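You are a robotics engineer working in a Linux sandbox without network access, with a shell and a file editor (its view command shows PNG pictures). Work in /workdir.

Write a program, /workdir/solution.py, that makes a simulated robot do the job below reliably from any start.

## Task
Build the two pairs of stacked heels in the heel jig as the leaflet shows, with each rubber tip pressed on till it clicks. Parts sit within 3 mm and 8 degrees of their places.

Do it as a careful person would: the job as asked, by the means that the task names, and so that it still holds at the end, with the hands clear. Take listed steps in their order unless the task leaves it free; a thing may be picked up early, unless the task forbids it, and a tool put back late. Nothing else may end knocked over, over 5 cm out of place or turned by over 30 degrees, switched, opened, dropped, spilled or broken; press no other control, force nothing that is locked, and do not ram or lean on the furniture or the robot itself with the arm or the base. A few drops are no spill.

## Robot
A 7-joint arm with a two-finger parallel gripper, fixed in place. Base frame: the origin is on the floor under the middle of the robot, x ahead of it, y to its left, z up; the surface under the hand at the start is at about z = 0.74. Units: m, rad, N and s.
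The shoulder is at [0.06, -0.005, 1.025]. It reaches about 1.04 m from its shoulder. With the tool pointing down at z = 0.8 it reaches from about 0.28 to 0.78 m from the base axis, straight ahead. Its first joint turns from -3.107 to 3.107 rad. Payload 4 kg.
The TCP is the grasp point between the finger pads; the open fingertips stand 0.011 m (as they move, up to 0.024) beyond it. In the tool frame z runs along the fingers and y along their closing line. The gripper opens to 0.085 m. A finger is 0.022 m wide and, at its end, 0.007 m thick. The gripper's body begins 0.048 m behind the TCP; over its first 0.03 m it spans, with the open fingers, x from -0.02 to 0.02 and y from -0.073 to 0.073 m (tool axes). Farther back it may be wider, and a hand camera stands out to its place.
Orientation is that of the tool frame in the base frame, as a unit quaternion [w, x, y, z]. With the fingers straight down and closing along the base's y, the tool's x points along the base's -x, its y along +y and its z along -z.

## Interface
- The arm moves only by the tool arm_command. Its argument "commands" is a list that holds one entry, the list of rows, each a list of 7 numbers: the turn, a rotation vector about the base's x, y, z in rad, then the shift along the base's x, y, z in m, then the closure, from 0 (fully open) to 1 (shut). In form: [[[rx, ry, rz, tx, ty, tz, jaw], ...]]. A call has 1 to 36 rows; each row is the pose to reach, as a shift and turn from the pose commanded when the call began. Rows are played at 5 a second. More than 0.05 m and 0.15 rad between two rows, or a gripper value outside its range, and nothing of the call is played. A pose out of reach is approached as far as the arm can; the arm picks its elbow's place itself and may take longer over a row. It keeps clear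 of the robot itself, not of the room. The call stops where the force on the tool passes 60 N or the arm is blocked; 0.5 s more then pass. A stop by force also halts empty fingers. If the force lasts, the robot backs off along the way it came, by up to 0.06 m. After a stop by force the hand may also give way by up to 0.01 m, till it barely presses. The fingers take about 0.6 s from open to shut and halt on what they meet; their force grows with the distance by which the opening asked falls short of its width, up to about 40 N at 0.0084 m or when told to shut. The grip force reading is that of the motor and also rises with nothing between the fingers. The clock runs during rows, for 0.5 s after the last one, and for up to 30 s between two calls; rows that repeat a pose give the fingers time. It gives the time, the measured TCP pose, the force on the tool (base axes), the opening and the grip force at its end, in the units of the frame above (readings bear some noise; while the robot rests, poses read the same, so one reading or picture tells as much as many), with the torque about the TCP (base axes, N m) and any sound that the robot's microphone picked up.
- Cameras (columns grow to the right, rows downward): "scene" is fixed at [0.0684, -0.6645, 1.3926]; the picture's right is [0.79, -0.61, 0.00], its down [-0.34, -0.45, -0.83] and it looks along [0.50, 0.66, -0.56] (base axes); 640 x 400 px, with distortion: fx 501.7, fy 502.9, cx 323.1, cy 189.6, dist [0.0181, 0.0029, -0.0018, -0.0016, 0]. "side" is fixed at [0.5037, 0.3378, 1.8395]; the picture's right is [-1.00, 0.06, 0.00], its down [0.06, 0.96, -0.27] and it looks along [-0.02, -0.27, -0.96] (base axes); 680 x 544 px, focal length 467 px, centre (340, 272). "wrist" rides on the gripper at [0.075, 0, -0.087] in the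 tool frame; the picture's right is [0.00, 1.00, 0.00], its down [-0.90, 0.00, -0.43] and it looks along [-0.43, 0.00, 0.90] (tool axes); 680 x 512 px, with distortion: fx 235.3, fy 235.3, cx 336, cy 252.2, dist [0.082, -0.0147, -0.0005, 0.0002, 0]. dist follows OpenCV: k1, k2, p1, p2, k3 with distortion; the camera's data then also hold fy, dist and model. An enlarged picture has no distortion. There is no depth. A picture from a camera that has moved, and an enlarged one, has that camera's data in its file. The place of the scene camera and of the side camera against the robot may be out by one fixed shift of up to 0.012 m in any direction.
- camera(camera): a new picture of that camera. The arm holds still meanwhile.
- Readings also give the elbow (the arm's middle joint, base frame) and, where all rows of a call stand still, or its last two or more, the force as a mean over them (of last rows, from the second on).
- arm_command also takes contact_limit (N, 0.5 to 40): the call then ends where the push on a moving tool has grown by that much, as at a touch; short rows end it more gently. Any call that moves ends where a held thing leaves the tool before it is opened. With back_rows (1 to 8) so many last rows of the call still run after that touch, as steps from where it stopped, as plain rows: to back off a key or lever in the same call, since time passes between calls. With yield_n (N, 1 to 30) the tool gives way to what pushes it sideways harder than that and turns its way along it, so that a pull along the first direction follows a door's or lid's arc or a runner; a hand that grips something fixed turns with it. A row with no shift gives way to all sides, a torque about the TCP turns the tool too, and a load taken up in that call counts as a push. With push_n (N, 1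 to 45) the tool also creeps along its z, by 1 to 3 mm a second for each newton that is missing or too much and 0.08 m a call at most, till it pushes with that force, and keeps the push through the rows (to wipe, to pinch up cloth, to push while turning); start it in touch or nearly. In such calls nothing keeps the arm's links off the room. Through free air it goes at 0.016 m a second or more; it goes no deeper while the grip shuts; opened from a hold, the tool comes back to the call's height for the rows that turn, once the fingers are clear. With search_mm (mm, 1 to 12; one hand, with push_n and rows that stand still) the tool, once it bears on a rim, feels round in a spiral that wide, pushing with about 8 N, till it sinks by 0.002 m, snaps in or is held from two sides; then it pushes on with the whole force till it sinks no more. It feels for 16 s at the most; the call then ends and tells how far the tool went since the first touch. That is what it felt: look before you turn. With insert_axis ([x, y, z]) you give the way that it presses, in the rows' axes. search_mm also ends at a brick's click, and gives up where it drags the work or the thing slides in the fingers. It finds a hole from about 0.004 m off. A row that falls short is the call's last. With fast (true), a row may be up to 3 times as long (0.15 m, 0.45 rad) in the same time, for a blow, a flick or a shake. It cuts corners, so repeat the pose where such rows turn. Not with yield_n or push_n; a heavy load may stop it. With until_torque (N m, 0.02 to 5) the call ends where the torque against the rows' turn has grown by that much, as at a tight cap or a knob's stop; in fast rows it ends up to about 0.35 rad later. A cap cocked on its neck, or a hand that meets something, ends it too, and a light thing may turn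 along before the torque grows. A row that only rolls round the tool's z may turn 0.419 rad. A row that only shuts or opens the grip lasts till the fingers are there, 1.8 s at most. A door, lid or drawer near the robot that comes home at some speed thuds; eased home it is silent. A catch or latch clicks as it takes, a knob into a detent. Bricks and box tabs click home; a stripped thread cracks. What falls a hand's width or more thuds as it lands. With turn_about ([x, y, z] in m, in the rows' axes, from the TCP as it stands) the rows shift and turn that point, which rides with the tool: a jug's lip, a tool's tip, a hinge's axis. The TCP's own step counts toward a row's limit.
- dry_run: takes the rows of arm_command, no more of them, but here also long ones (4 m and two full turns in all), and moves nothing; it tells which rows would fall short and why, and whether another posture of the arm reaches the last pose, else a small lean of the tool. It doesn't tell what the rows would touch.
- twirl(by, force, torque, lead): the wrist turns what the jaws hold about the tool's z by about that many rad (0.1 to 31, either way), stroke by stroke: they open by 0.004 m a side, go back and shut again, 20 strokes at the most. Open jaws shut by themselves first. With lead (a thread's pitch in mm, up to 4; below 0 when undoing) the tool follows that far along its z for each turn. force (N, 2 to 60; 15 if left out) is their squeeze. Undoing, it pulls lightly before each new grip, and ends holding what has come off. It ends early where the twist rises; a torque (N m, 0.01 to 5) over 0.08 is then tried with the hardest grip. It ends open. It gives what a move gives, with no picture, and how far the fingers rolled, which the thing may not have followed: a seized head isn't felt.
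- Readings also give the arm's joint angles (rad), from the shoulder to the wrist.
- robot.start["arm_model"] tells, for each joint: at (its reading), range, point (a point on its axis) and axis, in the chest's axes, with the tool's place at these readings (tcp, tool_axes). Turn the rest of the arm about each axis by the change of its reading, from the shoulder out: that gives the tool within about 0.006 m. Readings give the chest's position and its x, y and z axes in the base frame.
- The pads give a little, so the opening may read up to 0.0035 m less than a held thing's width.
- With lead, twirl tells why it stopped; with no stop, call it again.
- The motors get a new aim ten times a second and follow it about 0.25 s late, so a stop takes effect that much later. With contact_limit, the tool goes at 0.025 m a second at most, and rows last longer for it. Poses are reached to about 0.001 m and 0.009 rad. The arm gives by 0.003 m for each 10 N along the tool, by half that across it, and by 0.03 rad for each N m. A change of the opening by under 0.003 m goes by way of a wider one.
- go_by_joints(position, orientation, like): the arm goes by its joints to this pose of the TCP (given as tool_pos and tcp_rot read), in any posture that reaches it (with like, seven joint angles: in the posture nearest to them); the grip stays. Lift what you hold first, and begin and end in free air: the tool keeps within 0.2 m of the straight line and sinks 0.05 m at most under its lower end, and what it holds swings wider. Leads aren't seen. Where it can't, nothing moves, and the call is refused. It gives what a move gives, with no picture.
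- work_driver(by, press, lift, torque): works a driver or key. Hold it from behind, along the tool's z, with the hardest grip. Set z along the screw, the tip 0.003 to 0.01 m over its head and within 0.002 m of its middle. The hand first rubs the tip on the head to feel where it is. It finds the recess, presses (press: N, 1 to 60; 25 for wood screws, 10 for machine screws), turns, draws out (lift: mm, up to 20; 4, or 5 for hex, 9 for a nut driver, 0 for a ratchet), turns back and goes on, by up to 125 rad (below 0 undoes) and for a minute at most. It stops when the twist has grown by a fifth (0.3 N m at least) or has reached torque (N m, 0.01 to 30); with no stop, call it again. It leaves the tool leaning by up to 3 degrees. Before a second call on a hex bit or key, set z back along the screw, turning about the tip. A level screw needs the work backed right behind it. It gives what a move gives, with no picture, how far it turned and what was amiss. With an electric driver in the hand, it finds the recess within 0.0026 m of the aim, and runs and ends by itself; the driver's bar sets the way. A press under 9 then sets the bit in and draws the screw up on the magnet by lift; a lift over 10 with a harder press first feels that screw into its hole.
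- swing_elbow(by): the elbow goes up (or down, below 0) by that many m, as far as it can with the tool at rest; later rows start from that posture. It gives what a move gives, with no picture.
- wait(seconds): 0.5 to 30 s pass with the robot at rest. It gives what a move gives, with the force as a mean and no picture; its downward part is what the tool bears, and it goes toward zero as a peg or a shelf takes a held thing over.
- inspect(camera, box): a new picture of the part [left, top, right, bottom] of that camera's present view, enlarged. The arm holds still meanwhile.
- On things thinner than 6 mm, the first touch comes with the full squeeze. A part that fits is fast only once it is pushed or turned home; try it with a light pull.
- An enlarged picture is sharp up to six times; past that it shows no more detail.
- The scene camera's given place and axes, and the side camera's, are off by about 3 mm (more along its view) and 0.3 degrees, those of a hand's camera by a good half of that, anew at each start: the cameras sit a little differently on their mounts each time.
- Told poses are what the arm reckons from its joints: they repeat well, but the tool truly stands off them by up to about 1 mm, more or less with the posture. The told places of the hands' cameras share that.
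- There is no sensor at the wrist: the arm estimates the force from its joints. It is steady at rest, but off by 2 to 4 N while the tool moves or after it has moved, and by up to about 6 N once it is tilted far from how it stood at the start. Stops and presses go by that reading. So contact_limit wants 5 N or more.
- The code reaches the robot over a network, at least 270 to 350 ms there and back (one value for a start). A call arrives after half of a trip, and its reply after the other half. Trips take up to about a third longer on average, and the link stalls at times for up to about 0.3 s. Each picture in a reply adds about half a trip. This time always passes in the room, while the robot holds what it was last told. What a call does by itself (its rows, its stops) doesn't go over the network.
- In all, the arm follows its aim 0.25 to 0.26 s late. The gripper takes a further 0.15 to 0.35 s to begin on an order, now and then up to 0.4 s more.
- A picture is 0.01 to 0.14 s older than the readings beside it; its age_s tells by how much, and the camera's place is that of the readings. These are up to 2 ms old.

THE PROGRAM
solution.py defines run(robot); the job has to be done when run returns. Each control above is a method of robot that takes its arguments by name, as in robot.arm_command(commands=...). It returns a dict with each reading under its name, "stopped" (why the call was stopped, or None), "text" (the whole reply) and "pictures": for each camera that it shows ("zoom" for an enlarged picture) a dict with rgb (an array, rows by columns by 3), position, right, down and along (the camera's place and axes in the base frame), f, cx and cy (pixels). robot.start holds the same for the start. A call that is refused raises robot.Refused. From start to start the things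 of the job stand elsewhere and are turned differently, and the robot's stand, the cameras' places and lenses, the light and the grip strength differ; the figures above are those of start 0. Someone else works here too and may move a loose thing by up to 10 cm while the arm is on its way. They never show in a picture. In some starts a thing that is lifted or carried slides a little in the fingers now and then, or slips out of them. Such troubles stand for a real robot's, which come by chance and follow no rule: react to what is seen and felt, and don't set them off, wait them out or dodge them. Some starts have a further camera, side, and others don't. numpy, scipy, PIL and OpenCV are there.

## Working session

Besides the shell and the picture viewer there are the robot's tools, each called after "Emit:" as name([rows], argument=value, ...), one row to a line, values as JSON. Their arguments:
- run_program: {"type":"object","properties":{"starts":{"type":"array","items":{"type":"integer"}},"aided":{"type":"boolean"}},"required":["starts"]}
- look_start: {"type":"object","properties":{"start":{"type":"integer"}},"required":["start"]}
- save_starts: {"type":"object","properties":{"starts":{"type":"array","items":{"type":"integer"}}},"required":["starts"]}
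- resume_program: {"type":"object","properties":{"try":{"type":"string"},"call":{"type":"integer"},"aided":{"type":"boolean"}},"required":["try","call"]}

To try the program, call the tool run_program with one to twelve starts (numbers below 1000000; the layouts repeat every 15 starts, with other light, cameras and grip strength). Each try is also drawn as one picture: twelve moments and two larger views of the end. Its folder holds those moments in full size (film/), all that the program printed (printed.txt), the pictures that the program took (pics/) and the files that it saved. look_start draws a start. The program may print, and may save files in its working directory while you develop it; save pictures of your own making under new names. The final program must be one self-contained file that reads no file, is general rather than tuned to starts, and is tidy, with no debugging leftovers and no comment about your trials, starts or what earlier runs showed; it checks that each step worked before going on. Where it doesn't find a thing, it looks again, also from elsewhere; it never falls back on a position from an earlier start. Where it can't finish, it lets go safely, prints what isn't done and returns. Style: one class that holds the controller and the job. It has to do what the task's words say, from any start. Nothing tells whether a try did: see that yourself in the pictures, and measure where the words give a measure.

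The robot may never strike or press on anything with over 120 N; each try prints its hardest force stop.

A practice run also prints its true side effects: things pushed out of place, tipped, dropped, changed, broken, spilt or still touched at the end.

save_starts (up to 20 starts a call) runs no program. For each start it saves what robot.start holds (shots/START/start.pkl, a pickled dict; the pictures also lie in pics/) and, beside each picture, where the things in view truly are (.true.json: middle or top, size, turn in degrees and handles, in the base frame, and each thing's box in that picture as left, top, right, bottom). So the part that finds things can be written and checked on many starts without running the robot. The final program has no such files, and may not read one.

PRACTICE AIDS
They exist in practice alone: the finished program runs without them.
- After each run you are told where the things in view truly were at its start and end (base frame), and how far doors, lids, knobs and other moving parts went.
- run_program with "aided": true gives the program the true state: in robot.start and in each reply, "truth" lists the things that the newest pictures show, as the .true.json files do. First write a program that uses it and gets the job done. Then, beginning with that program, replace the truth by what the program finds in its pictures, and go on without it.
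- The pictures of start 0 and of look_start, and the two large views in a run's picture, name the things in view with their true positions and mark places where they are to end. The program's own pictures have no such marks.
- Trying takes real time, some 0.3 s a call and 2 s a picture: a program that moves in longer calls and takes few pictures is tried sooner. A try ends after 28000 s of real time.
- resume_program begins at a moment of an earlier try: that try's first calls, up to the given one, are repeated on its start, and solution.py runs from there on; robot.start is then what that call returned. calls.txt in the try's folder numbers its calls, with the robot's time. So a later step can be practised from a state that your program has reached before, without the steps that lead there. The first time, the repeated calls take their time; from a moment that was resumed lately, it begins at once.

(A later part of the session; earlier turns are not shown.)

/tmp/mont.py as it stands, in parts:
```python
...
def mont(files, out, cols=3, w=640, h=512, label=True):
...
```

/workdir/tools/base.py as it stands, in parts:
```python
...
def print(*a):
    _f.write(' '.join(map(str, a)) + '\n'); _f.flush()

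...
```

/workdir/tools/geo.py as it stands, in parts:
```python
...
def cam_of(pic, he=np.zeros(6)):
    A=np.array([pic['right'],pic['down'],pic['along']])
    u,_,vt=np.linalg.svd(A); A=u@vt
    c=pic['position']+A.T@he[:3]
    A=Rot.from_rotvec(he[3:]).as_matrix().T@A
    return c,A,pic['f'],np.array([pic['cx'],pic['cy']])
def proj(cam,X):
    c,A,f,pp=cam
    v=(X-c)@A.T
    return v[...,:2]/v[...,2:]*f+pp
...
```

Emit:
run_program(starts=[7,8,9,10,11,12,13,14])

```text
start 7: the program ran to its end; ended at 54 s after 31 calls; force stops 0; side effects: none; picture: runs/007_start7/film.png
truly, at the start (base frame, m): red heel core middle [0.642, 0.363, 0.767], turned -83.0 degrees; cream heel lift middle [0.466, 0.54, 0.744], turned 62.0 degrees; brown heel lift middle [0.539, -0.254, 0.744], turned -111.0 degrees; red heel core middle [0.744, -0.281, 0.767], turned -36.0 degrees; cream heel lift middle [0.624, -0.189, 0.744], turned 167.0 degrees; brown heel lift middle [0.499, 0.392, 0.744], turned 55.0 degrees; black heel core middle [0.571, -0.108, 0.767], turned -88.0 degrees; orange heel lift middle [0.747, 0.44, 0.744], turned 39.0 degrees; grey heel lift middle [0.541, -0.365, 0.744], turned -63.0 degrees; black heel core middle [0.611, 0.448, 0.767], turned 148.0 degrees; orange heel lift middle [0.493, -0.028, 0.744], turned -36.0 degrees; grey heel lift middle [0.446, 0.265, 0.744], turned 1.0 degrees; rubber heel tip middle [0.444, 0.143, 0.744], turned 112.0 degrees; rubber heel tip middle [0.747, -0.178, 0.744], turned -22.0 degrees; rubber heel tip middle [0.535, 0.2, 0.744], turned 27.0 degrees; rubber heel tip middle [0.533, 0.088, 0.744], turned 86.0 degrees
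truly, at the end (base frame, m): red heel core middle [0.642, 0.363, 0.767], turned -83.0 degrees; cream heel lift middle [0.466, 0.54, 0.744], turned 62.0 degrees; brown heel lift middle [0.539, -0.254, 0.744], turned -111.0 degrees; red heel core middle [0.744, -0.281, 0.767], turned -36.0 degrees; cream heel lift middle [0.624, -0.189, 0.744], turned 167.0 degrees; brown heel lift middle [0.499, 0.392, 0.744], turned 55.0 degrees; black heel core middle [0.571, -0.108, 0.767], turned -88.0 degrees; orange heel lift middle [0.747, 0.44, 0.744], turned 39.0 degrees; grey heel lift middle [0.541, -0.365, 0.744], turned -63.0 degrees; black heel core middle [0.611, 0.448, 0.767], turned 148.0 degrees; orange heel lift middle [0.493, -0.028, 0.744], turned -36.0 degrees; grey heel lift middle [0.446, 0.265, 0.744], turned 1.0 degrees; rubber heel tip middle [0.444, 0.143, 0.744], turned 112.0 degrees; rubber heel tip middle [0.747, -0.178, 0.744], turned -22.0 degrees; rubber heel tip middle [0.535, 0.2, 0.744], turned 27.0 degrees; rubber heel tip middle [0.533, 0.088, 0.744], turned 86.0 degrees

start 8: the program ran to its end; ended at 65 s after 39 calls; force stops 0; side effects: none; picture: runs/007_start8/film.png
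truly, at the start (base frame, m): red heel core middle [0.556, 0.169, 0.767], turned 90.0 degrees; cream heel lift middle [0.665, 0.32, 0.744], turned -50.0 degrees; brown heel lift middle [0.56, -0.387, 0.744], turned -1.0 degrees; red heel core middle [0.571, -0.481, 0.767], turned -32.0 degrees; cream heel lift middle [0.671, -0.46, 0.744], turned 4.0 degrees; brown heel lift middle [0.48, 0.151, 0.744], turned -82.0 degrees; black heel core middle [0.664, -0.332, 0.767], turned 27.0 degrees; orange heel lift middle [0.616, 0.24, 0.744], turned -11.0 degrees; grey heel lift middle [0.433, -0.355, 0.744], turned -176.0 degrees; black heel core middle [0.695, 0.221, 0.767], turned -21.0 degrees; orange heel lift middle [0.44, -0.283, 0.744], turned -96.0 degrees; grey heel lift middle [0.52, 0.273, 0.744], turned -132.0 degrees; rubber heel tip middle [0.445, 0.063, 0.744], turned -109.0 degrees; rubber heel tip middle [0.466, -0.498, 0.744], turned -124.0 degrees; rubber heel tip middle [0.415, -0.075, 0.744], turned 125.0 degrees; rubber heel tip middle [0.482, -0.147, 0.744], turned -171.0 degrees
truly, at the end (base frame, m): red heel core middle [0.556, 0.169, 0.767], turned 90.0 degrees; cream heel lift middle [0.665, 0.32, 0.744], turned -50.0 degrees; brown heel lift middle [0.56, -0.387, 0.744], turned -1.0 degrees; red heel core middle [0.571, -0.481, 0.767], turned -32.0 degrees; cream heel lift middle [0.671, -0.46, 0.744], turned 4.0 degrees; brown heel lift middle [0.48, 0.151, 0.744], turned -82.0 degrees; black heel core middle [0.664, -0.332, 0.767], turned 27.0 degrees; orange heel lift middle [0.616, 0.24, 0.744], turned -11.0 degrees; grey heel lift middle [0.433, -0.355, 0.744], turned -176.0 degrees; black heel core middle [0.695, 0.221, 0.767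], turned -21.0 degrees; orange heel lift middle [0.44, -0.283, 0.744], turned -96.0 degrees; grey heel lift middle [0.52, 0.273, 0.744], turned -132.0 degrees; rubber heel tip middle [0.445, 0.063, 0.744], turned -109.0 degrees; rubber heel tip middle [0.466, -0.498, 0.744], turned -124.0 degrees; rubber heel tip middle [0.415, -0.075, 0.744], turned 125.0 degrees; rubber heel tip middle [0.482, -0.147, 0.744], turned -171.0 degrees

start 9: the program ran to its end; ended at 50 s after 31 calls; force stops 0; side effects: none; picture: runs/007_start9/film.png
truly, at the start (base frame, m): red heel core middle [0.582, 0.513, 0.767], turned -87.0 degrees; cream heel lift middle [0.743, 0.46, 0.744], turned -110.0 degrees; brown heel lift middle [0.584, -0.361, 0.744], turned -142.0 degrees; red heel core middle [0.604, -0.196, 0.767], turned -122.0 degrees; cream heel lift middle [0.428, -0.324, 0.744], turned -41.0 degrees; brown heel lift middle [0.649, 0.312, 0.744], turned -111.0 degrees; black heel core middle [0.739, -0.259, 0.767], turned -63.0 degrees; orange heel lift middle [0.47, 0.264, 0.744], turned -5.0 degrees; grey heel lift middle [0.471, -0.152, 0.744], turned -109.0 degrees; black heel core middle [0.47, 0.149, 0.767], turned 99.0 degrees; orange heel lift middle [0.464, -0.049, 0.744], turned -46.0 degrees; grey heel lift middle [0.499, 0.502, 0.744], turned 1.0 degrees; rubber heel tip middle [0.455, 0.028, 0.744], turned -102.0 degrees; rubber heel tip middle [0.547, -0.077, 0.744], turned 5.0 degrees; rubber heel tip middle [0.558, 0.371, 0.744], turned -96.0 degrees; rubber heel tip middle [0.552, 0.203, 0.744], turned -77.0 degrees
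truly, at the end (base frame, m): red heel core middle [0.582, 0.513, 0.767], turned -87.0 degrees; cream heel lift middle [0.743, 0.46, 0.744], turned -110.0 degrees; brown heel lift middle [0.584, -0.361, 0.744], turned -142.0 degrees; red heel core middle [0.604, -0.196, 0.767], turned -122.0 degrees; cream heel lift middle [0.428, -0.324, 0.744], turned -41.0 degrees; brown heel lift middle [0.649, 0.312, 0.744], turned -111.0 degrees; black heel core middle [0.739, -0.259, 0.767], turned -63.0 degrees; orange heel lift middle [0.47, 0.264, 0.744], turned -5.0 degrees; grey heel lift middle [0.471, -0.152, 0.744], turned -109.0 degrees; black heel core middle [0.47, 0.149, 0.767], turned 99.0 degrees; orange heel lift middle [0.464, -0.049, 0.744], turned -46.0 degrees; grey heel lift middle [0.499, 0.502, 0.744], turned 1.0 degrees; rubber heel tip middle [0.455, 0.028, 0.744], turned -102.0 degrees; rubber heel tip middle [0.547, -0.077, 0.744], turned 5.0 degrees; rubber heel tip middle [0.558, 0.371, 0.744], turned -96.0 degrees; rubber heel tip middle [0.552, 0.203, 0.744], turned -77.0 degrees

start 10: the program ran to its end; ended at 49 s after 31 calls; force stops 0; side effects: none; picture: runs/007_start10/film.png
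truly, at the start (base frame, m): red heel core middle [0.63, 0.346, 0.767], turned 81.0 degrees; cream heel lift middle [0.782, 0.31, 0.744], turned -105.0 degrees; brown heel lift middle [0.696, -0.399, 0.744], turned 128.0 degrees; red heel core middle [0.45, -0.195, 0.767], turned -9.0 degrees; cream heel lift middle [0.452, -0.306, 0.744], turned -64.0 degrees; brown heel lift middle [0.56, 0.163, 0.744], turned -175.0 degrees; black heel core middle [0.711, -0.25, 0.767], turned 5.0 degrees; orange heel lift middle [0.484, 0.163, 0.744], turned -114.0 degrees; grey heel lift middle [0.529, -0.113, 0.744], turned 39.0 degrees; black heel core middle [0.579, 0.242, 0.767], turned -160.0 degrees; orange heel lift middle [0.562, -0.32, 0.744], turned -49.0 degrees; grey heel lift middle [0.504, 0.345, 0.744], turned -21.0 degrees; rubber heel tip middle [0.542, 0.425, 0.744], turned 178.0 degrees; rubber heel tip middle [0.459, 0.074, 0.744], turned 30.0 degrees; rubber heel tip middle [0.473, 0.254, 0.744], turned 101.0 degrees; rubber heel tip middle [0.506, -0.024, 0.744], turned 22.0 degrees
truly, at the end (base frame, m): red heel core middle [0.63, 0.346, 0.767], turned 81.0 degrees; cream heel lift middle [0.782, 0.31, 0.744], turned -105.0 degrees; brown heel lift middle [0.696, -0.399, 0.744], turned 128.0 degrees; red heel core middle [0.45, -0.195, 0.767], turned -9.0 degrees; cream heel lift middle [0.452, -0.306, 0.744], turned -64.0 degrees; brown heel lift middle [0.56, 0.163, 0.744], turned -175.0 degrees; black heel core middle [0.711, -0.25, 0.767], turned 5.0 degrees; orange heel lift middle [0.484, 0.163, 0.744], turned -114.0 degrees; grey heel lift middle [0.529, -0.113, 0.744], turned 39.0 degrees; black heel core middle [0.579, 0.242, 0.767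], turned -160.0 degrees; orange heel lift middle [0.562, -0.32, 0.744], turned -49.0 degrees; grey heel lift middle [0.504, 0.345, 0.744], turned -21.0 degrees; rubber heel tip middle [0.542, 0.425, 0.744], turned 178.0 degrees; rubber heel tip middle [0.459, 0.074, 0.744], turned 30.0 degrees; rubber heel tip middle [0.473, 0.254, 0.744], turned 101.0 degrees; rubber heel tip middle [0.506, -0.024, 0.744], turned 22.0 degrees

start 11: the program ran to its end; ended at 48 s after 31 calls; force stops 0; side effects: none; picture: runs/007_start11/film.png
truly, at the start (base frame, m): red heel core middle [0.654, 0.329, 0.767], turned 83.0 degrees; cream heel lift middle [0.555, 0.266, 0.744], turned -95.0 degrees; brown heel lift middle [0.528, -0.141, 0.744], turned 54.0 degrees; red heel core middle [0.736, -0.366, 0.767], turned -27.0 degrees; cream heel lift middle [0.633, -0.334, 0.744], turned 28.0 degrees; brown heel lift middle [0.619, 0.477, 0.744], turned -76.0 degrees; black heel core middle [0.634, -0.435, 0.767], turned -70.0 degrees; orange heel lift middle [0.493, 0.41, 0.744], turned 141.0 degrees; grey heel lift middle [0.793, -0.237, 0.744], turned 114.0 degrees; black heel core middle [0.572, 0.343, 0.767], turned 90.0 degrees; orange heel lift middle [0.514, -0.037, 0.744], turned 1.0 degrees; grey heel lift middle [0.765, 0.339, 0.744], turned 114.0 degrees; rubber heel tip middle [0.485, 0.222, 0.744], turned -113.0 degrees; rubber heel tip middle [0.502, -0.267, 0.744], turned -28.0 degrees; rubber heel tip middle [0.469, 0.11, 0.744], turned -30.0 degrees; rubber heel tip middle [0.589, -0.249, 0.744], turned -173.0 degrees
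truly, at the end (base frame, m): red heel core middle [0.654, 0.329, 0.767], turned 83.0 degrees; cream heel lift middle [0.555, 0.266, 0.744], turned -95.0 degrees; brown heel lift middle [0.528, -0.141, 0.744], turned 54.0 degrees; red heel core middle [0.736, -0.366, 0.767], turned -27.0 degrees; cream heel lift middle [0.633, -0.334, 0.744], turned 28.0 degrees; brown heel lift middle [0.619, 0.477, 0.744], turned -76.0 degrees; black heel core middle [0.634, -0.435, 0.767], turned -70.0 degrees; orange heel lift middle [0.493, 0.41, 0.744], turned 141.0 degrees; grey heel lift middle [0.793, -0.237, 0.744], turned 114.0 degrees; black heel core middle [0.572, 0.343, 0.767], turned 90.0 degrees; orange heel lift middle [0.514, -0.037, 0.744], turned 1.0 degrees; grey heel lift middle [0.765, 0.339, 0.744], turned 114.0 degrees; rubber heel tip middle [0.485, 0.222, 0.744], turned -113.0 degrees; rubber heel tip middle [0.502, -0.267, 0.744], turned -28.0 degrees; rubber heel tip middle [0.469, 0.11, 0.744], turned -30.0 degrees; rubber heel tip middle [0.589, -0.249, 0.744], turned -173.0 degrees

start 12: the program ran to its end; ended at 50 s after 31 calls; force stops 0; side effects: none; picture: runs/007_start12/film.png
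truly, at the start (base frame, m): red heel core middle [0.726, 0.297, 0.767], turned -85.0 degrees; cream heel lift middle [0.492, 0.463, 0.744], turned -73.0 degrees; brown heel lift middle [0.456, -0.318, 0.744], turned 179.0 degrees; red heel core middle [0.607, -0.245, 0.767], turned 91.0 degrees; cream heel lift middle [0.699, -0.308, 0.744], turned -139.0 degrees; brown heel lift middle [0.447, -0.089, 0.744], turned -101.0 degrees; black heel core middle [0.561, -0.408, 0.767], turned -57.0 degrees; orange heel lift middle [0.449, 0.228, 0.744], turned -33.0 degrees; grey heel lift middle [0.581, -0.325, 0.744], turned 63.0 degrees; black heel core middle [0.449, 0.321, 0.767], turned 93.0 degrees; orange heel lift middle [0.47, -0.179, 0.744], turned 171.0 degrees; grey heel lift middle [0.523, 0.318, 0.744], turned -100.0 degrees; rubber heel tip middle [0.577, 0.245, 0.744], turned -52.0 degrees; rubber heel tip middle [0.407, -0.005, 0.744], turned -9.0 degrees; rubber heel tip middle [0.46, 0.116, 0.744], turned -139.0 degrees; rubber heel tip middle [0.49, 0.032, 0.744], turned -134.0 degrees
truly, at the end (base frame, m): red heel core middle [0.726, 0.297, 0.767], turned -85.0 degrees; cream heel lift middle [0.492, 0.463, 0.744], turned -73.0 degrees; brown heel lift middle [0.456, -0.318, 0.744], turned 179.0 degrees; red heel core middle [0.607, -0.245, 0.767], turned 91.0 degrees; cream heel lift middle [0.699, -0.308, 0.744], turned -139.0 degrees; brown heel lift middle [0.447, -0.089, 0.744], turned -101.0 degrees; black heel core middle [0.561, -0.408, 0.767], turned -57.0 degrees; orange heel lift middle [0.449, 0.228, 0.744], turned -33.0 degrees; grey heel lift middle [0.581, -0.325, 0.744], turned 63.0 degrees; black heel core middle [0.449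, 0.321, 0.767], turned 93.0 degrees; orange heel lift middle [0.47, -0.179, 0.744], turned 171.0 degrees; grey heel lift middle [0.523, 0.318, 0.744], turned -100.0 degrees; rubber heel tip middle [0.577, 0.245, 0.744], turned -52.0 degrees; rubber heel tip middle [0.407, -0.005, 0.744], turned -9.0 degrees; rubber heel tip middle [0.46, 0.116, 0.744], turned -139.0 degrees; rubber heel tip middle [0.49, 0.032, 0.744], turned -134.0 degrees

start 13: the program ran to its end; ended at 48 s after 31 calls; force stops 0; side effects: none; picture: runs/007_start13/film.png
truly, at the start (base frame, m): red heel core middle [0.555, 0.21, 0.767], turned -88.0 degrees; cream heel lift middle [0.505, 0.005, 0.744], turned -69.0 degrees; brown heel lift middle [0.437, -0.072, 0.744], turned -161.0 degrees; red heel core middle [0.666, -0.483, 0.767], turned -90.0 degrees; cream heel lift middle [0.462, -0.301, 0.744], turned 96.0 degrees; brown heel lift middle [0.631, 0.381, 0.744], turned -100.0 degrees; black heel core middle [0.545, -0.387, 0.767], turned -8.0 degrees; orange heel lift middle [0.426, 0.295, 0.744], turned 163.0 degrees; grey heel lift middle [0.715, -0.34, 0.744], turned 129.0 degrees; black heel core middle [0.503, 0.131, 0.767], turned 80.0 degrees; orange heel lift middle [0.438, -0.503, 0.744], turned -61.0 degrees; grey heel lift middle [0.625, 0.266, 0.744], turned -88.0 degrees; rubber heel tip middle [0.42, 0.106, 0.744], turned -105.0 degrees; rubber heel tip middle [0.401, 0.039, 0.744], turned -9.0 degrees; rubber heel tip middle [0.414, -0.23, 0.744], turned 171.0 degrees; rubber heel tip middle [0.484, -0.177, 0.744], turned 27.0 degrees
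truly, at the end (base frame, m): red heel core middle [0.555, 0.21, 0.767], turned -88.0 degrees; cream heel lift middle [0.505, 0.005, 0.744], turned -69.0 degrees; brown heel lift middle [0.437, -0.072, 0.744], turned -161.0 degrees; red heel core middle [0.666, -0.483, 0.767], turned -90.0 degrees; cream heel lift middle [0.462, -0.301, 0.744], turned 96.0 degrees; brown heel lift middle [0.631, 0.381, 0.744], turned -100.0 degrees; black heel core middle [0.545, -0.387, 0.767], turned -8.0 degrees; orange heel lift middle [0.426, 0.295, 0.744], turned 163.0 degrees; grey heel lift middle [0.715, -0.34, 0.744], turned 129.0 degrees; black heel core middle [0.503, 0.131, 0.767], turned 80.0 degrees; orange heel lift middle [0.438, -0.503, 0.744], turned -61.0 degrees; grey heel lift middle [0.625, 0.266, 0.744], turned -88.0 degrees; rubber heel tip middle [0.42, 0.106, 0.744], turned -105.0 degrees; rubber heel tip middle [0.401, 0.039, 0.744], turned -9.0 degrees; rubber heel tip middle [0.414, -0.23, 0.744], turned 171.0 degrees; rubber heel tip middle [0.484, -0.177, 0.744], turned 27.0 degrees

start 14: the program ran to its end; ended at 48 s after 31 calls; force stops 0; side effects: none; picture: runs/007_start14/film.png
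truly, at the start (base frame, m): red heel core middle [0.43, 0.19, 0.767], turned 47.0 degrees; cream heel lift middle [0.496, 0.283, 0.744], turned 90.0 degrees; brown heel lift middle [0.615, -0.277, 0.744], turned -162.0 degrees; red heel core middle [0.476, -0.242, 0.767], turned 28.0 degrees; cream heel lift middle [0.43, -0.364, 0.744], turned 40.0 degrees; brown heel lift middle [0.523, 0.196, 0.744], turned -143.0 degrees; black heel core middle [0.518, -0.347, 0.767], turned 166.0 degrees; orange heel lift middle [0.466, 0.066, 0.744], turned 109.0 degrees; grey heel lift middle [0.396, -0.1, 0.744], turned 136.0 degrees; black heel core middle [0.427, 0.394, 0.767], turned -139.0 degrees; orange heel lift middle [0.72, -0.306, 0.744], turned -112.0 degrees; grey heel lift middle [0.623, 0.173, 0.744], turned -47.0 degrees; rubber heel tip middle [0.624, 0.282, 0.744], turned -88.0 degrees; rubber heel tip middle [0.477, -0.147, 0.744], turned 156.0 degrees; rubber heel tip middle [0.478, -0.036, 0.744], turned -11.0 degrees; rubber heel tip middle [0.396, -0.019, 0.744], turned -154.0 degrees
truly, at the end (base frame, m): red heel core middle [0.43, 0.19, 0.767], turned 47.0 degrees; cream heel lift middle [0.496, 0.283, 0.744], turned 90.0 degrees; brown heel lift middle [0.615, -0.277, 0.744], turned -162.0 degrees; red heel core middle [0.476, -0.242, 0.767], turned 28.0 degrees; cream heel lift middle [0.43, -0.364, 0.744], turned 40.0 degrees; brown heel lift middle [0.523, 0.196, 0.744], turned -143.0 degrees; black heel core middle [0.518, -0.347, 0.767], turned 166.0 degrees; orange heel lift middle [0.466, 0.066, 0.744], turned 109.0 degrees; grey heel lift middle [0.396, -0.1, 0.744], turned 136.0 degrees; black heel core middle [0.427, 0.394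, 0.767], turned -139.0 degrees; orange heel lift middle [0.72, -0.306, 0.744], turned -112.0 degrees; grey heel lift middle [0.623, 0.173, 0.744], turned -47.0 degrees; rubber heel tip middle [0.624, 0.282, 0.744], turned -88.0 degrees; rubber heel tip middle [0.477, -0.147, 0.744], turned 156.0 degrees; rubber heel tip middle [0.478, -0.036, 0.744], turned -11.0 degrees; rubber heel tip middle [0.396, -0.019, 0.744], turned -154.0 degrees
```

```bash
cd /workdir; cut -c1-700 runs/007_start7/log.txt | grep -v "^chest\|^grip\|^wrist\|^force\|^tcp"; python3 - <<'EOF'
import sys; sys.path.insert(0,'tools')
from geo import *; from mont import mont
L=pickle.load(open('runs/007_start8/log.pkl','rb'))
mont([e['pic']['rgb'][...,::-1] for e in L if e['tag'] in('first','leaf','survey','leafs')],'/tmp/a.png',4,480,362)
ims=[]
for e in L:
    if e['tag']=='hand':
        cam=cam_of(e['pic']);R=e['R'];d=e['p']-cam[0];k=0 if abs(d@R[:,0])<abs(d@R[:,1]) else 1
        A,Z=np.meshgrid(np.arange(-0.12,0.12,0.0005),np.arange(-0.24,0.03,0.0005))
        X=e['p']+A[...,None]*R[:,k]+Z[...,None]*R[:,2];uv=proj(cam,X).astype(np.float32)
        im=cv2.remap(e['pic']['rgb'],uv[...,0],uv[...,1],cv2.INTER_LINEAR)[...,::-1];im=(255*(im/255.)**0.6).astype(np.uint8)
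        im[::40,::4]=(0,255,255);im[::4,::40]=(0,255,255);im[480,:]=(0,0,255);ims.append(im);print(k,e['w'])
mont(ims,'/tmp/b.png',4,480,540)
EOF
```

```text
clock: 7.0
tool_pos: [0.4403, -0.0501, 1.0801]
joint angles: [-0.082, 0.175, 0.066, 1.555, -0.014, 1.414, 1.723]
elbow: [0.1329, -0.011, 1.4392]
t=8.4 move [ 0.44 -0.05  1.08] 1.57 err mm [ 0.2 -0.1  0.1] mrad [ 1. -1. -6.] F [0.8, 0.1, 0.3] w 0.0851 0.0 q [-0.08  0.17  0.07  1.56 -0.01  1.41  1.71]
t=11.8 move [0.617 0.072 0.88 ] 1.57 err mm [-0.5  0.6 -0.5] mrad [-1.  1.  3.] F [0.4, 0.1, -0.7] w 0.0851 0.1 q [ 0.13  0.74  0.    1.32 -0.    1.09  1.45]
t=14.2 move [ 0.617 -0.009  0.85 ] 1.57 err mm [ 0.  -0.8  0.4] mrad [-1.  1.  1.] F [0.8, -0.5, -0.1] w 0.0851 0.1 q [-0.02  0.77 -0.    1.37  0.01  1.01  1.59]
t=16.9 move [0.547 0.105 0.92 ] 1.57 err mm [ 0.   0.7 -0.5] mrad [-1. -4.  1.] F [0.9, -0.4, 0.7] w 0.0851 0.0 q [ 0.2   0.56 -0.03  1.52  0.02  1.06  1.34]
t=23.5 move [0.547 0.105 0.92 ] -1.57 err mm [ 0.  -0.6  0.5] mrad [ 3.  0. -3.] F [1.1, -0.4, 0.4] w 0.0851 0.1 q [ 0.67  0.64  0.78  1.54 -0.48  1.16 -1.38]
clock: 25.2
tool_pos: [0.5472, 0.1045, 0.9207]
joint angles: [0.503, 0.581, 0.475, 1.531, -0.288, 1.098, -1.536]
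elbow: [0.2678, 0.107, 1.3749]
out of reach, approached as far as the arm can: row 1
t=26.9 move [0.617 0.138 0.88 ] -1.57 err mm [-0.3  0.1 -1.2] mrad [ 1.  1. -3.] F [0.4, 0.8, 0.5] w 0.0851 0.0 q [ 0.47  0.79  0.44  1.28 -0.34  1.15 -1.57]
t=29.3 move [0.617 0.219 0.85 ] -1.57 err mm [0.5 0.2 0.5] mrad [-3. -6. -0.] F [0.4, 0.4, 0.0] w 0.0851 0.0 q [ 0.58  0.88  0.44  1.2  -0.36  1.14 -1.71]
t=32.3 move [0.507 0.135 1.05 ] -1.57 err mm [-0.5 -0.4  0.2] mrad [-1.  7.  1.] F [1.0, 0.4, 0.2] w 0.0851 0.1 q [ 0.62  0.4   0.51  1.38 -0.2   1.42 -1.68]
t=36.8 move [0.4615 0.0903 0.9918] 0.22 err mm [-0.   0.2  0.3] mrad [ 2.  1. -0.] F [0.9, 1.3, 0.9] w 0.0851 0.0 q [ 0.35  0.24  0.17  1.77 -0.05  1.05  0.06]
t=40.0 move [0.4763 0.361  0.9918] 0.71 err mm [-0.1  0.7 -0.4] mrad [3. 3. 1.] F [0.3, 0.9, 0.0] w 0.0851 0.0 q [ 0.71  0.55 -0.01  1.28  0.    1.22  0.  ]
t=42.9 move [0.626  0.4739 0.9803] 0.7 err mm [ 0.1 -0.7  0.2] mrad [-6. -1.  2.] F [0.5, -0.7, 0.7] w 0.0851 0.2 q [ 0.7   0.96  0.01  0.56 -0.    1.36  0.01]
t=47.0 move [0.4615 0.0903 0.9918] 0.22 err mm [-0.6 -0.2 -0.1] mrad [ 1. -3. -4.] F [0.1, 1.3, 0.7] w 0.0851 0.0 q [ 0.32  0.24  0.13  1.78 -0.04  1.04  0.04]
t=49.7 move [ 0.4651 -0.1691  0.9918] -0.4 err mm [ 0.4 -0.5  0.5] mrad [-1. -2.  3.] F [0.5, 0.5, -0.3] w 0.0851 0.0 q [-0.08  0.31  0.43  1.7  -0.15  1.08  0.16]
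t=52.7 move [ 0.627  -0.2849  0.9918] -0.47 err mm [-0.1  0.7  0. ] mrad [-1.  3. -1.] F [0.3, -0.3, -0.7] w 0.0851 0.0 q [-0.3   0.78  0.41  0.89 -0.3   1.43  0.15]
{'stopped': None, 'text': 'would fall short: row 2 (row 2: joint 4 at its end (1 is at the shoulder); short by 0.164 m and 0.0 rad; no clear posture reaches the last pose from here)', 'would fall short': 'row 2 (row 2: joint 4 at its end (1 is at the shoulder); short by 0.164 m and 0.0 rad; no clear posture reaches the last pose from here)', 'pictures': {}}
1 0.0645
0 0.064
0 0.0853
1 0.0853
```

View /tmp/a.png

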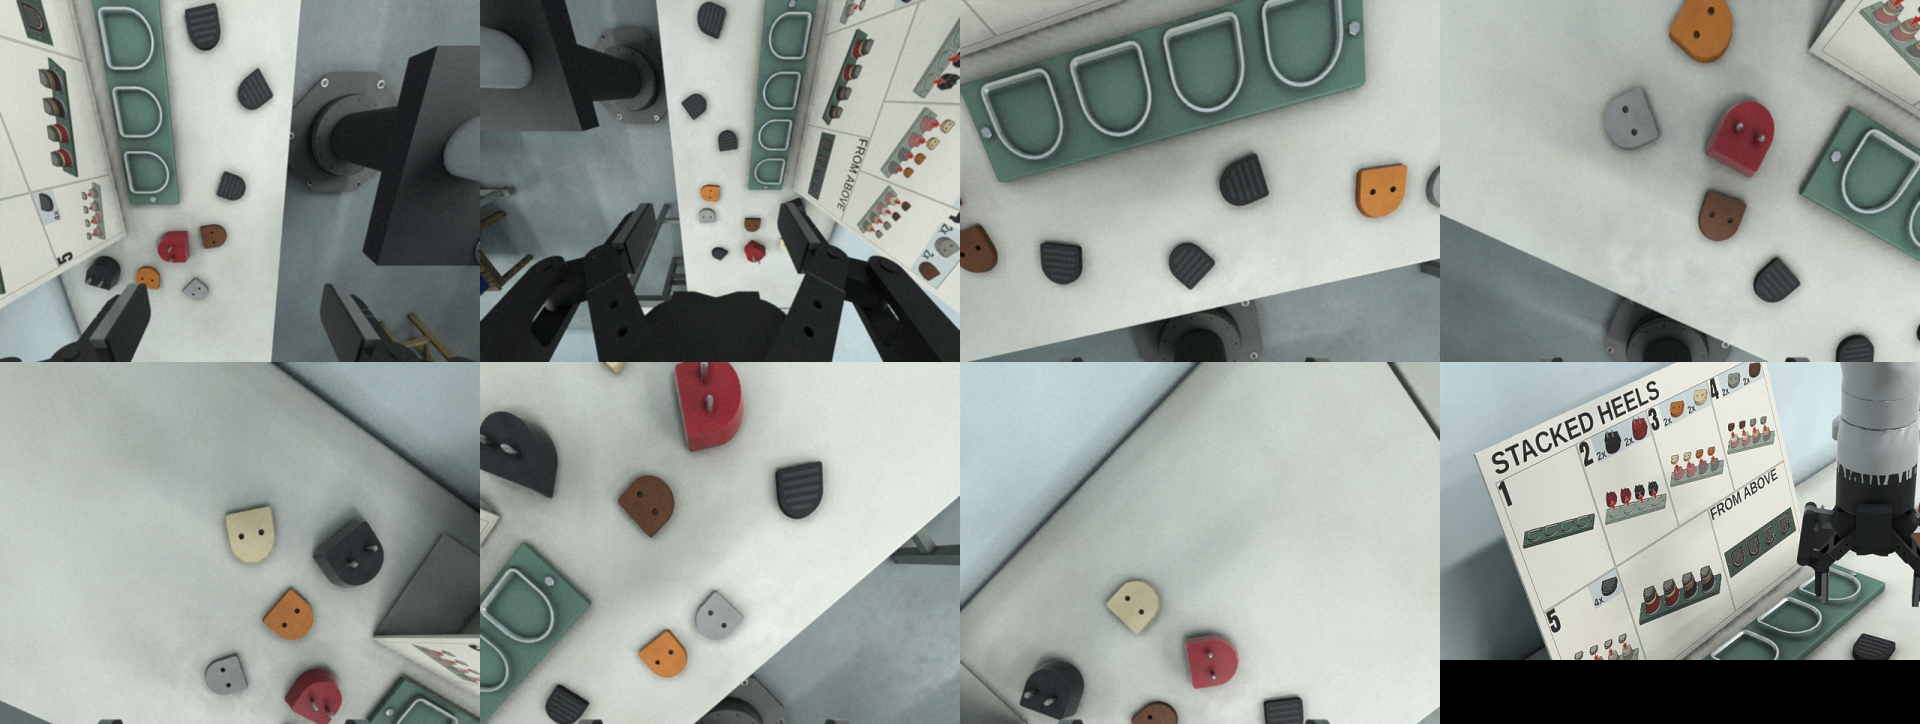

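View /tmp/b.png

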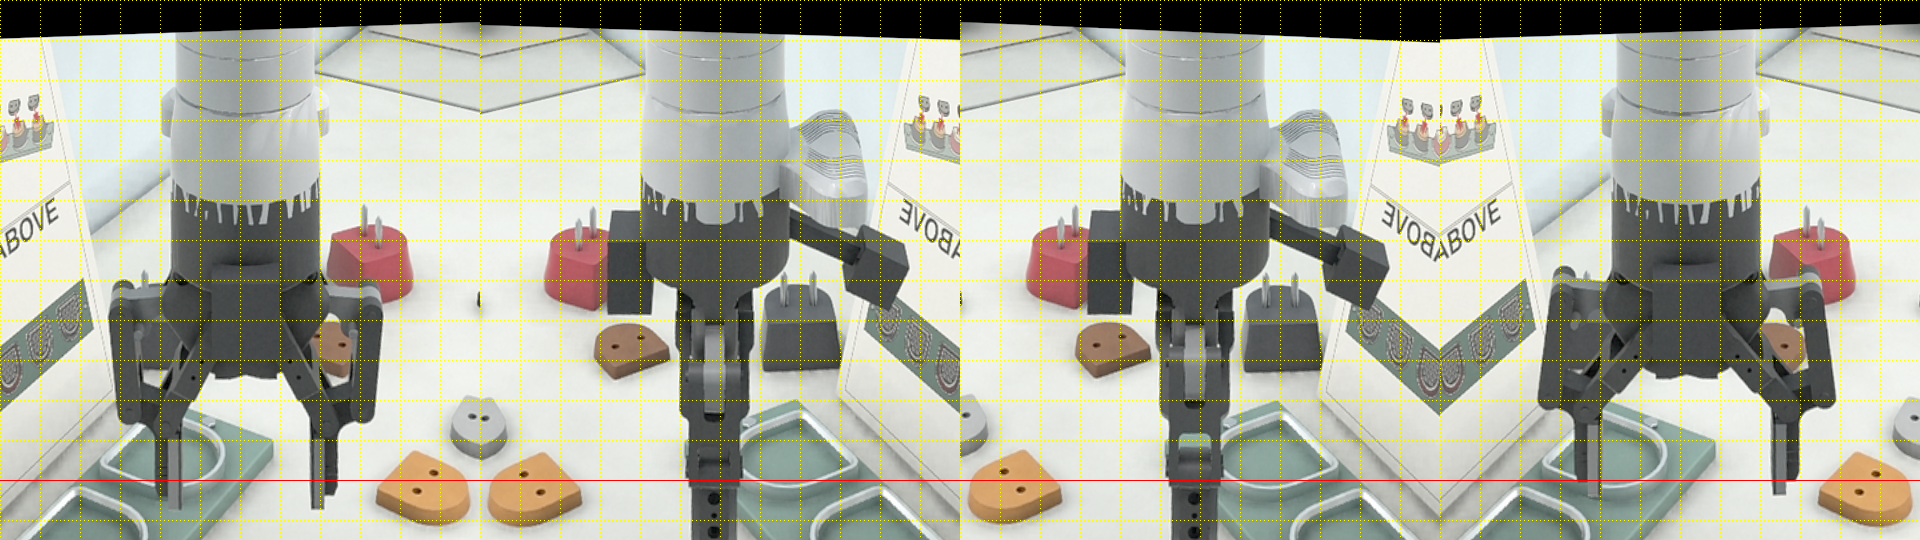

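```bash
cd /workdir; ls; ls tools runs shots; cat tools/base.py; cat tools/geo.py; cat tools/mont.py
```

```text
pics
runs
shots
solution.py
start0
tools
runs:
002_start0
003_start4
004_start0
005_start0
006_start0
006_start1
006_start2
006_start3
006_start4
006_start5
006_start6
006_start7
007_start10
007_start11
007_start12
007_start13
007_start14
007_start7
007_start8
007_start9

shots:
0
1
10
11
12
13
14
2
3
4
5
6
7
8
9

tools:
base.py
geo.py
mont.py
import numpy as np, cv2, pickle, time
from scipy.spatial.transform import Rotation as Rot

_f = open('log.txt', 'w')
def print(*a):
    _f.write(' '.join(map(str, a)) + '\n'); _f.flush()

def down(psi):
    c, s = np.cos(psi), np.sin(psi)
    return np.array([[c, s, 0], [s, -c, 0], [0, 0, -1.0]])

class B:
    def __init__(self, robot):
        self.robot = robot
        self.jaw = 0.0
        self.log = []
        self.take(robot.start)
    def take(self, r):
        self.r = r
        self.p = np.array(r['tool_pos'])
        w, x, y, z = r['tcp_rot']
        self.R = Rot.from_quat([x, y, z, w]).as_matrix()
        self.q = np.array(r['joint angles'])
        return r
    def psi(self):
        a = np.arctan2(self.R[1, 0], self.R[0, 0])
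        ref = self.q[6] + np.arctan2(self.p[1], self.p[0] - 0.06)
        return a + 2 * np.pi * np.round((ref - a) / 2 / np.pi)
    def move(self, p, psi=None, jaw=None, step=0.035, hold=1, R=None, **kw):
        p = np.array(p, float)
        if jaw is not None: self.jaw = jaw
        psi0 = self.psi()
        if psi is None: psi = psi0
        Rt = down(psi) if R is None else R
        dpsi = psi - psi0
        res = Rot.from_matrix(Rot.from_rotvec([0, 0, -dpsi]).as_matrix() @ Rt @ self.R.T).as_rotvec()
        d = p - self.p
        n = int(max(1, np.ceil(np.linalg.norm(d) / step), np.ceil((abs(dpsi) + np.linalg.norm(res)) / 0.14)))
        poses = [(Rot.from_rotvec([0, 0, dpsi * k / n]) * Rot.from_rotvec(res * k / n), d * k / n) for k in range(1, n + 1)]
        poses += [poses[-1]] * hold
        R0, d0 = Rot.identity(), np.zeros(3)
        for i in range(0, len(poses), 18):
            ch = poses[i:i + 18]
            rows = [[*map(float, (a * R0.inv()).as_rotvec()), *map(float, b - d0), float(self.jaw)] for a, b in ch]
            self.take(self.robot.arm_command(commands=[rows], **kw))
            R0, d0 = ch[-1]
            if self.r['stopped']: print('STOP', self.r['stopped']); break
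        e = Rot.from_matrix(self.R @ Rt.T).as_rotvec()
        print('t=%.1f' % self.r['clock'], 'move', p.round(4), round(psi, 2), 'err mm', ((self.p - p) * 1000).round(1), 'mrad', (e * 1000).round(0), 'F', self.r['force'], 'w', self.r['grip_width'], self.r['grip_force'], 'q', self.q.round(2))
        return self.r
    def rel(self, d, rv=(0,0,0), n=1, hold=0, **kw):
        rows = [[*map(float, np.array(rv)*k/n), *map(float, np.array(d)*k/n), float(self.jaw)] for k in list(range(1,n+1))+[n]*hold]
        p0=self.p
        self.take(self.robot.arm_command(commands=[rows], **kw))
        print('t=%.1f' % self.r['clock'], 'rel', d, kw, 'moved', ((self.p-p0)*1000).round(1), 'p', self.p, 'F', self.r['force'], 'T', self.r['wrist_torque'], 'w', self.r['grip_width'], self.r['grip_force'], 'stop', self.r['stopped'], {k:v for k,v in self.r.items() if k not in ('stopped', 'text', 'clock', 'tool_pos', 'tcp_rot', 'force', 'wrist_torque', 'grip_width', 'grip_force', 'joint angles', 'elbow', 'chest position', 'chest axes', "joints allow a turn about the tool's z of", 'truth', 'pictures', 'arm_model')})
        return self.r
    def keep(self, tag, r):
        pic = list(r['pictures'].values())[0]
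        self.log.append(dict(tag=tag, pic=pic, p=np.array(r.get('tool_pos', self.p)), R=self.R, truth=r.get('truth'), w=self.r['grip_width']))
        return pic
    def snap(self, tag, camera='wrist'):
        return self.keep(tag, self.robot.camera(camera=camera))
    def zoom(self, tag, X, half=0.045, camera='wrist'):
        if camera == 'wrist':
            c = self.p + self.R @ [0.075, 0, -0.087]
            ax = np.array([[0, 1, 0], [-0.9031, 0, -0.4296], [-0.4296, 0, 0.9031]]) @ self.R.T
            cam = self.robot.start['pictures'].get('wrist') or dict(f=235.3, cx=336, cy=252.2, dist=[0.082, -0.0147, -0.0005, 0.0002, 0], rgb=np.zeros((512,680,3)))
        else:
            cam = self.robot.start['pictures'][camera]
            c = cam['position']; ax = np.array([cam['right'], cam['down'], cam['along']])
        v = ax @ (np.array(X) - c)
        K = np.array([[cam['f'], 0, cam['cx']], [0, cam['f'], cam['cy']], [0, 0, 1]])
        uv = cv2.projectPoints(v[None], np.zeros(3), np.zeros(3), K, np.array(cam.get('dist', [0] * 5), float))[0].ravel()
        H, W = cam['rgb'].shape[:2]
        h = half / v[2] * cam['f']; w = h * W / H
        u0 = np.clip(uv[0] - w, 0, W - 2 * w); v0 = np.clip(uv[1] - h, 0, H - 2 * h)
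        return self.keep(tag, self.robot.inspect(camera=camera, box=[int(u0), int(v0), int(u0 + 2 * w), int(v0 + 2 * h)]))
    def save(self):
        pickle.dump(self.log, open('log.pkl', 'wb'))
import numpy as np, cv2, pickle
from scipy.spatial.transform import Rotation as Rot
from scipy.ndimage import map_coordinates, gaussian_filter
from scipy.optimize import least_squares
def cam_of(pic, he=np.zeros(6)):
    A=np.array([pic['right'],pic['down'],pic['along']])
    u,_,vt=np.linalg.svd(A); A=u@vt
    c=pic['position']+A.T@he[:3]
    A=Rot.from_rotvec(he[3:]).as_matrix().T@A
    return c,A,pic['f'],np.array([pic['cx'],pic['cy']])
def proj(cam,X):
    c,A,f,pp=cam
    v=(X-c)@A.T
    return v[...,:2]/v[...,2:]*f+pp
def rect(pic,cx,cy,z,yaw,half=0.04,res=0.00015,he=np.zeros(6)):
    g=np.arange(-half,half,res)
    U,V=np.meshgrid(g,-g)
    c,s=np.cos(yaw),np.sin(yaw)
    X=np.stack([cx+c*U-s*V,cy+s*U+c*V,U*0+z],-1)
    uv=proj(cam_of(pic,he),X).astype(np.float32)
    return cv2.remap(pic['rgb'],uv[...,0],uv[...,1],cv2.INTER_LINEAR)

def dshape(a,yf,yr,rc,z,n=(14,6,24,2)):
    P=[];N=[]
    for t in np.linspace(-1,1,n[0]): P.append((t*(a-rc-0.001),yf));N.append((0,1))
    for s in (-1,1):
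        for t in np.linspace(0,1,n[1]): P.append((s*a,(yr+a)*(1-t)+(yf-rc-0.001)*t));N.append((s,0))
    for t in np.linspace(0,np.pi,n[2]+2)[1:-1]: P.append((a*np.cos(t),yr+a-a*np.sin(t)));N.append((np.cos(t),-np.sin(t)))
    P=np.array(P);N=np.array(N,float)
    return np.c_[P,np.full(len(P),z)],np.c_[N,np.zeros(len(P))]
def circle(x,y,r,z,n=16):
    t=np.arange(n)*2*np.pi/n
    N=np.c_[np.cos(t),np.sin(t),0*t]
    return N*r+[x,y,z],N
def place(P,N,pose):
    R=Rot.from_rotvec([0,0,pose[3]]).as_matrix()
    return P@R.T+pose[:3],N@R.T
def prep(pic,s=1.0):
    return cv2.GaussianBlur(np.log(pic['rgb'].astype(np.float32)+12),(0,0),s)
def edges(img,cam,X,N,rng,sign=0):
    T=np.cross([0,0,1.],N)
    u=proj(cam,X); t=proj(cam,X+1e-4*T)-u; t/=np.linalg.norm(t,axis=1)[:,None]
    n=np.c_[t[:,1],-t[:,0]]; n*=np.sign(((proj(cam,X+1e-4*N)-u)*n).sum(1))[:,None]
    k=np.arange(-rng-1,rng+1.01,0.5)
    prof=0
    for o in (-2,0,2):
        S=(u[:,None]+k[None,:,None]*n[:,None]+o*t[:,None]).astype(np.float32)
        prof=prof+cv2.remap(img,S[...,0],S[...,1],cv2.INTER_LINEAR,borderMode=cv2.BORDER_REPLICATE)/3
    g=prof[:,2:]-prof[:,:-2]; k=k[1:-1]
    m=np.linalg.norm(g,axis=2)
    if np.any(sign): m=np.where(g.sum(2)*np.reshape(sign,(-1,1))>=0,m,0)
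    pk=(m[:,1:-1]>=m[:,:-2])&(m[:,1:-1]>=m[:,2:])
    i=np.argmax(pk*m[:,1:-1]*np.exp(-(k[1:-1]/rng)**2),1)+1
    r=np.arange(len(u)); a,b,c=m[r,i-1],m[r,i],m[r,i+1]
    d=k[i]+0.5*np.clip(0.5*(a-c)/np.minimum(a-2*b+c,-1e-9),-1,1)
    ok=(u[:,0]>5)&(u[:,1]>5)&(u[:,0]<img.shape[1]-5)&(u[:,1]<img.shape[0]-5)
    return u+d[:,None]*n,n,b*ok
import sys, cv2, numpy as np
def mont(files, out, cols=3, w=640, h=512, label=True):
    ims=[]
    for f in files:
        im=cv2.imread(f) if isinstance(f,str) else f
        s=min(w/im.shape[1],h/im.shape[0]); im=cv2.resize(im,None,fx=s,fy=s,interpolation=cv2.INTER_AREA if s<1 else cv2.INTER_CUBIC)
        c=np.zeros((h,w,3),np.uint8); c[:im.shape[0],:im.shape[1]]=im[:h,:w]
        if label and isinstance(f,str): cv2.putText(c,f.split('/')[-1],(3,14),0,0.5,(0,255,255),1)
        ims.append(c)
    while len(ims)%cols: ims.append(ims[0]*0)
    cv2.imwrite(out,np.vstack([np.hstack(ims[i:i+cols]) for i in range(0,len(ims),cols)]))
if __name__=='__main__':
    mont(sys.argv[4:], sys.argv[1], int(sys.argv[2]), int(sys.argv[3]), int(int(sys.argv[3])*0.76))
```

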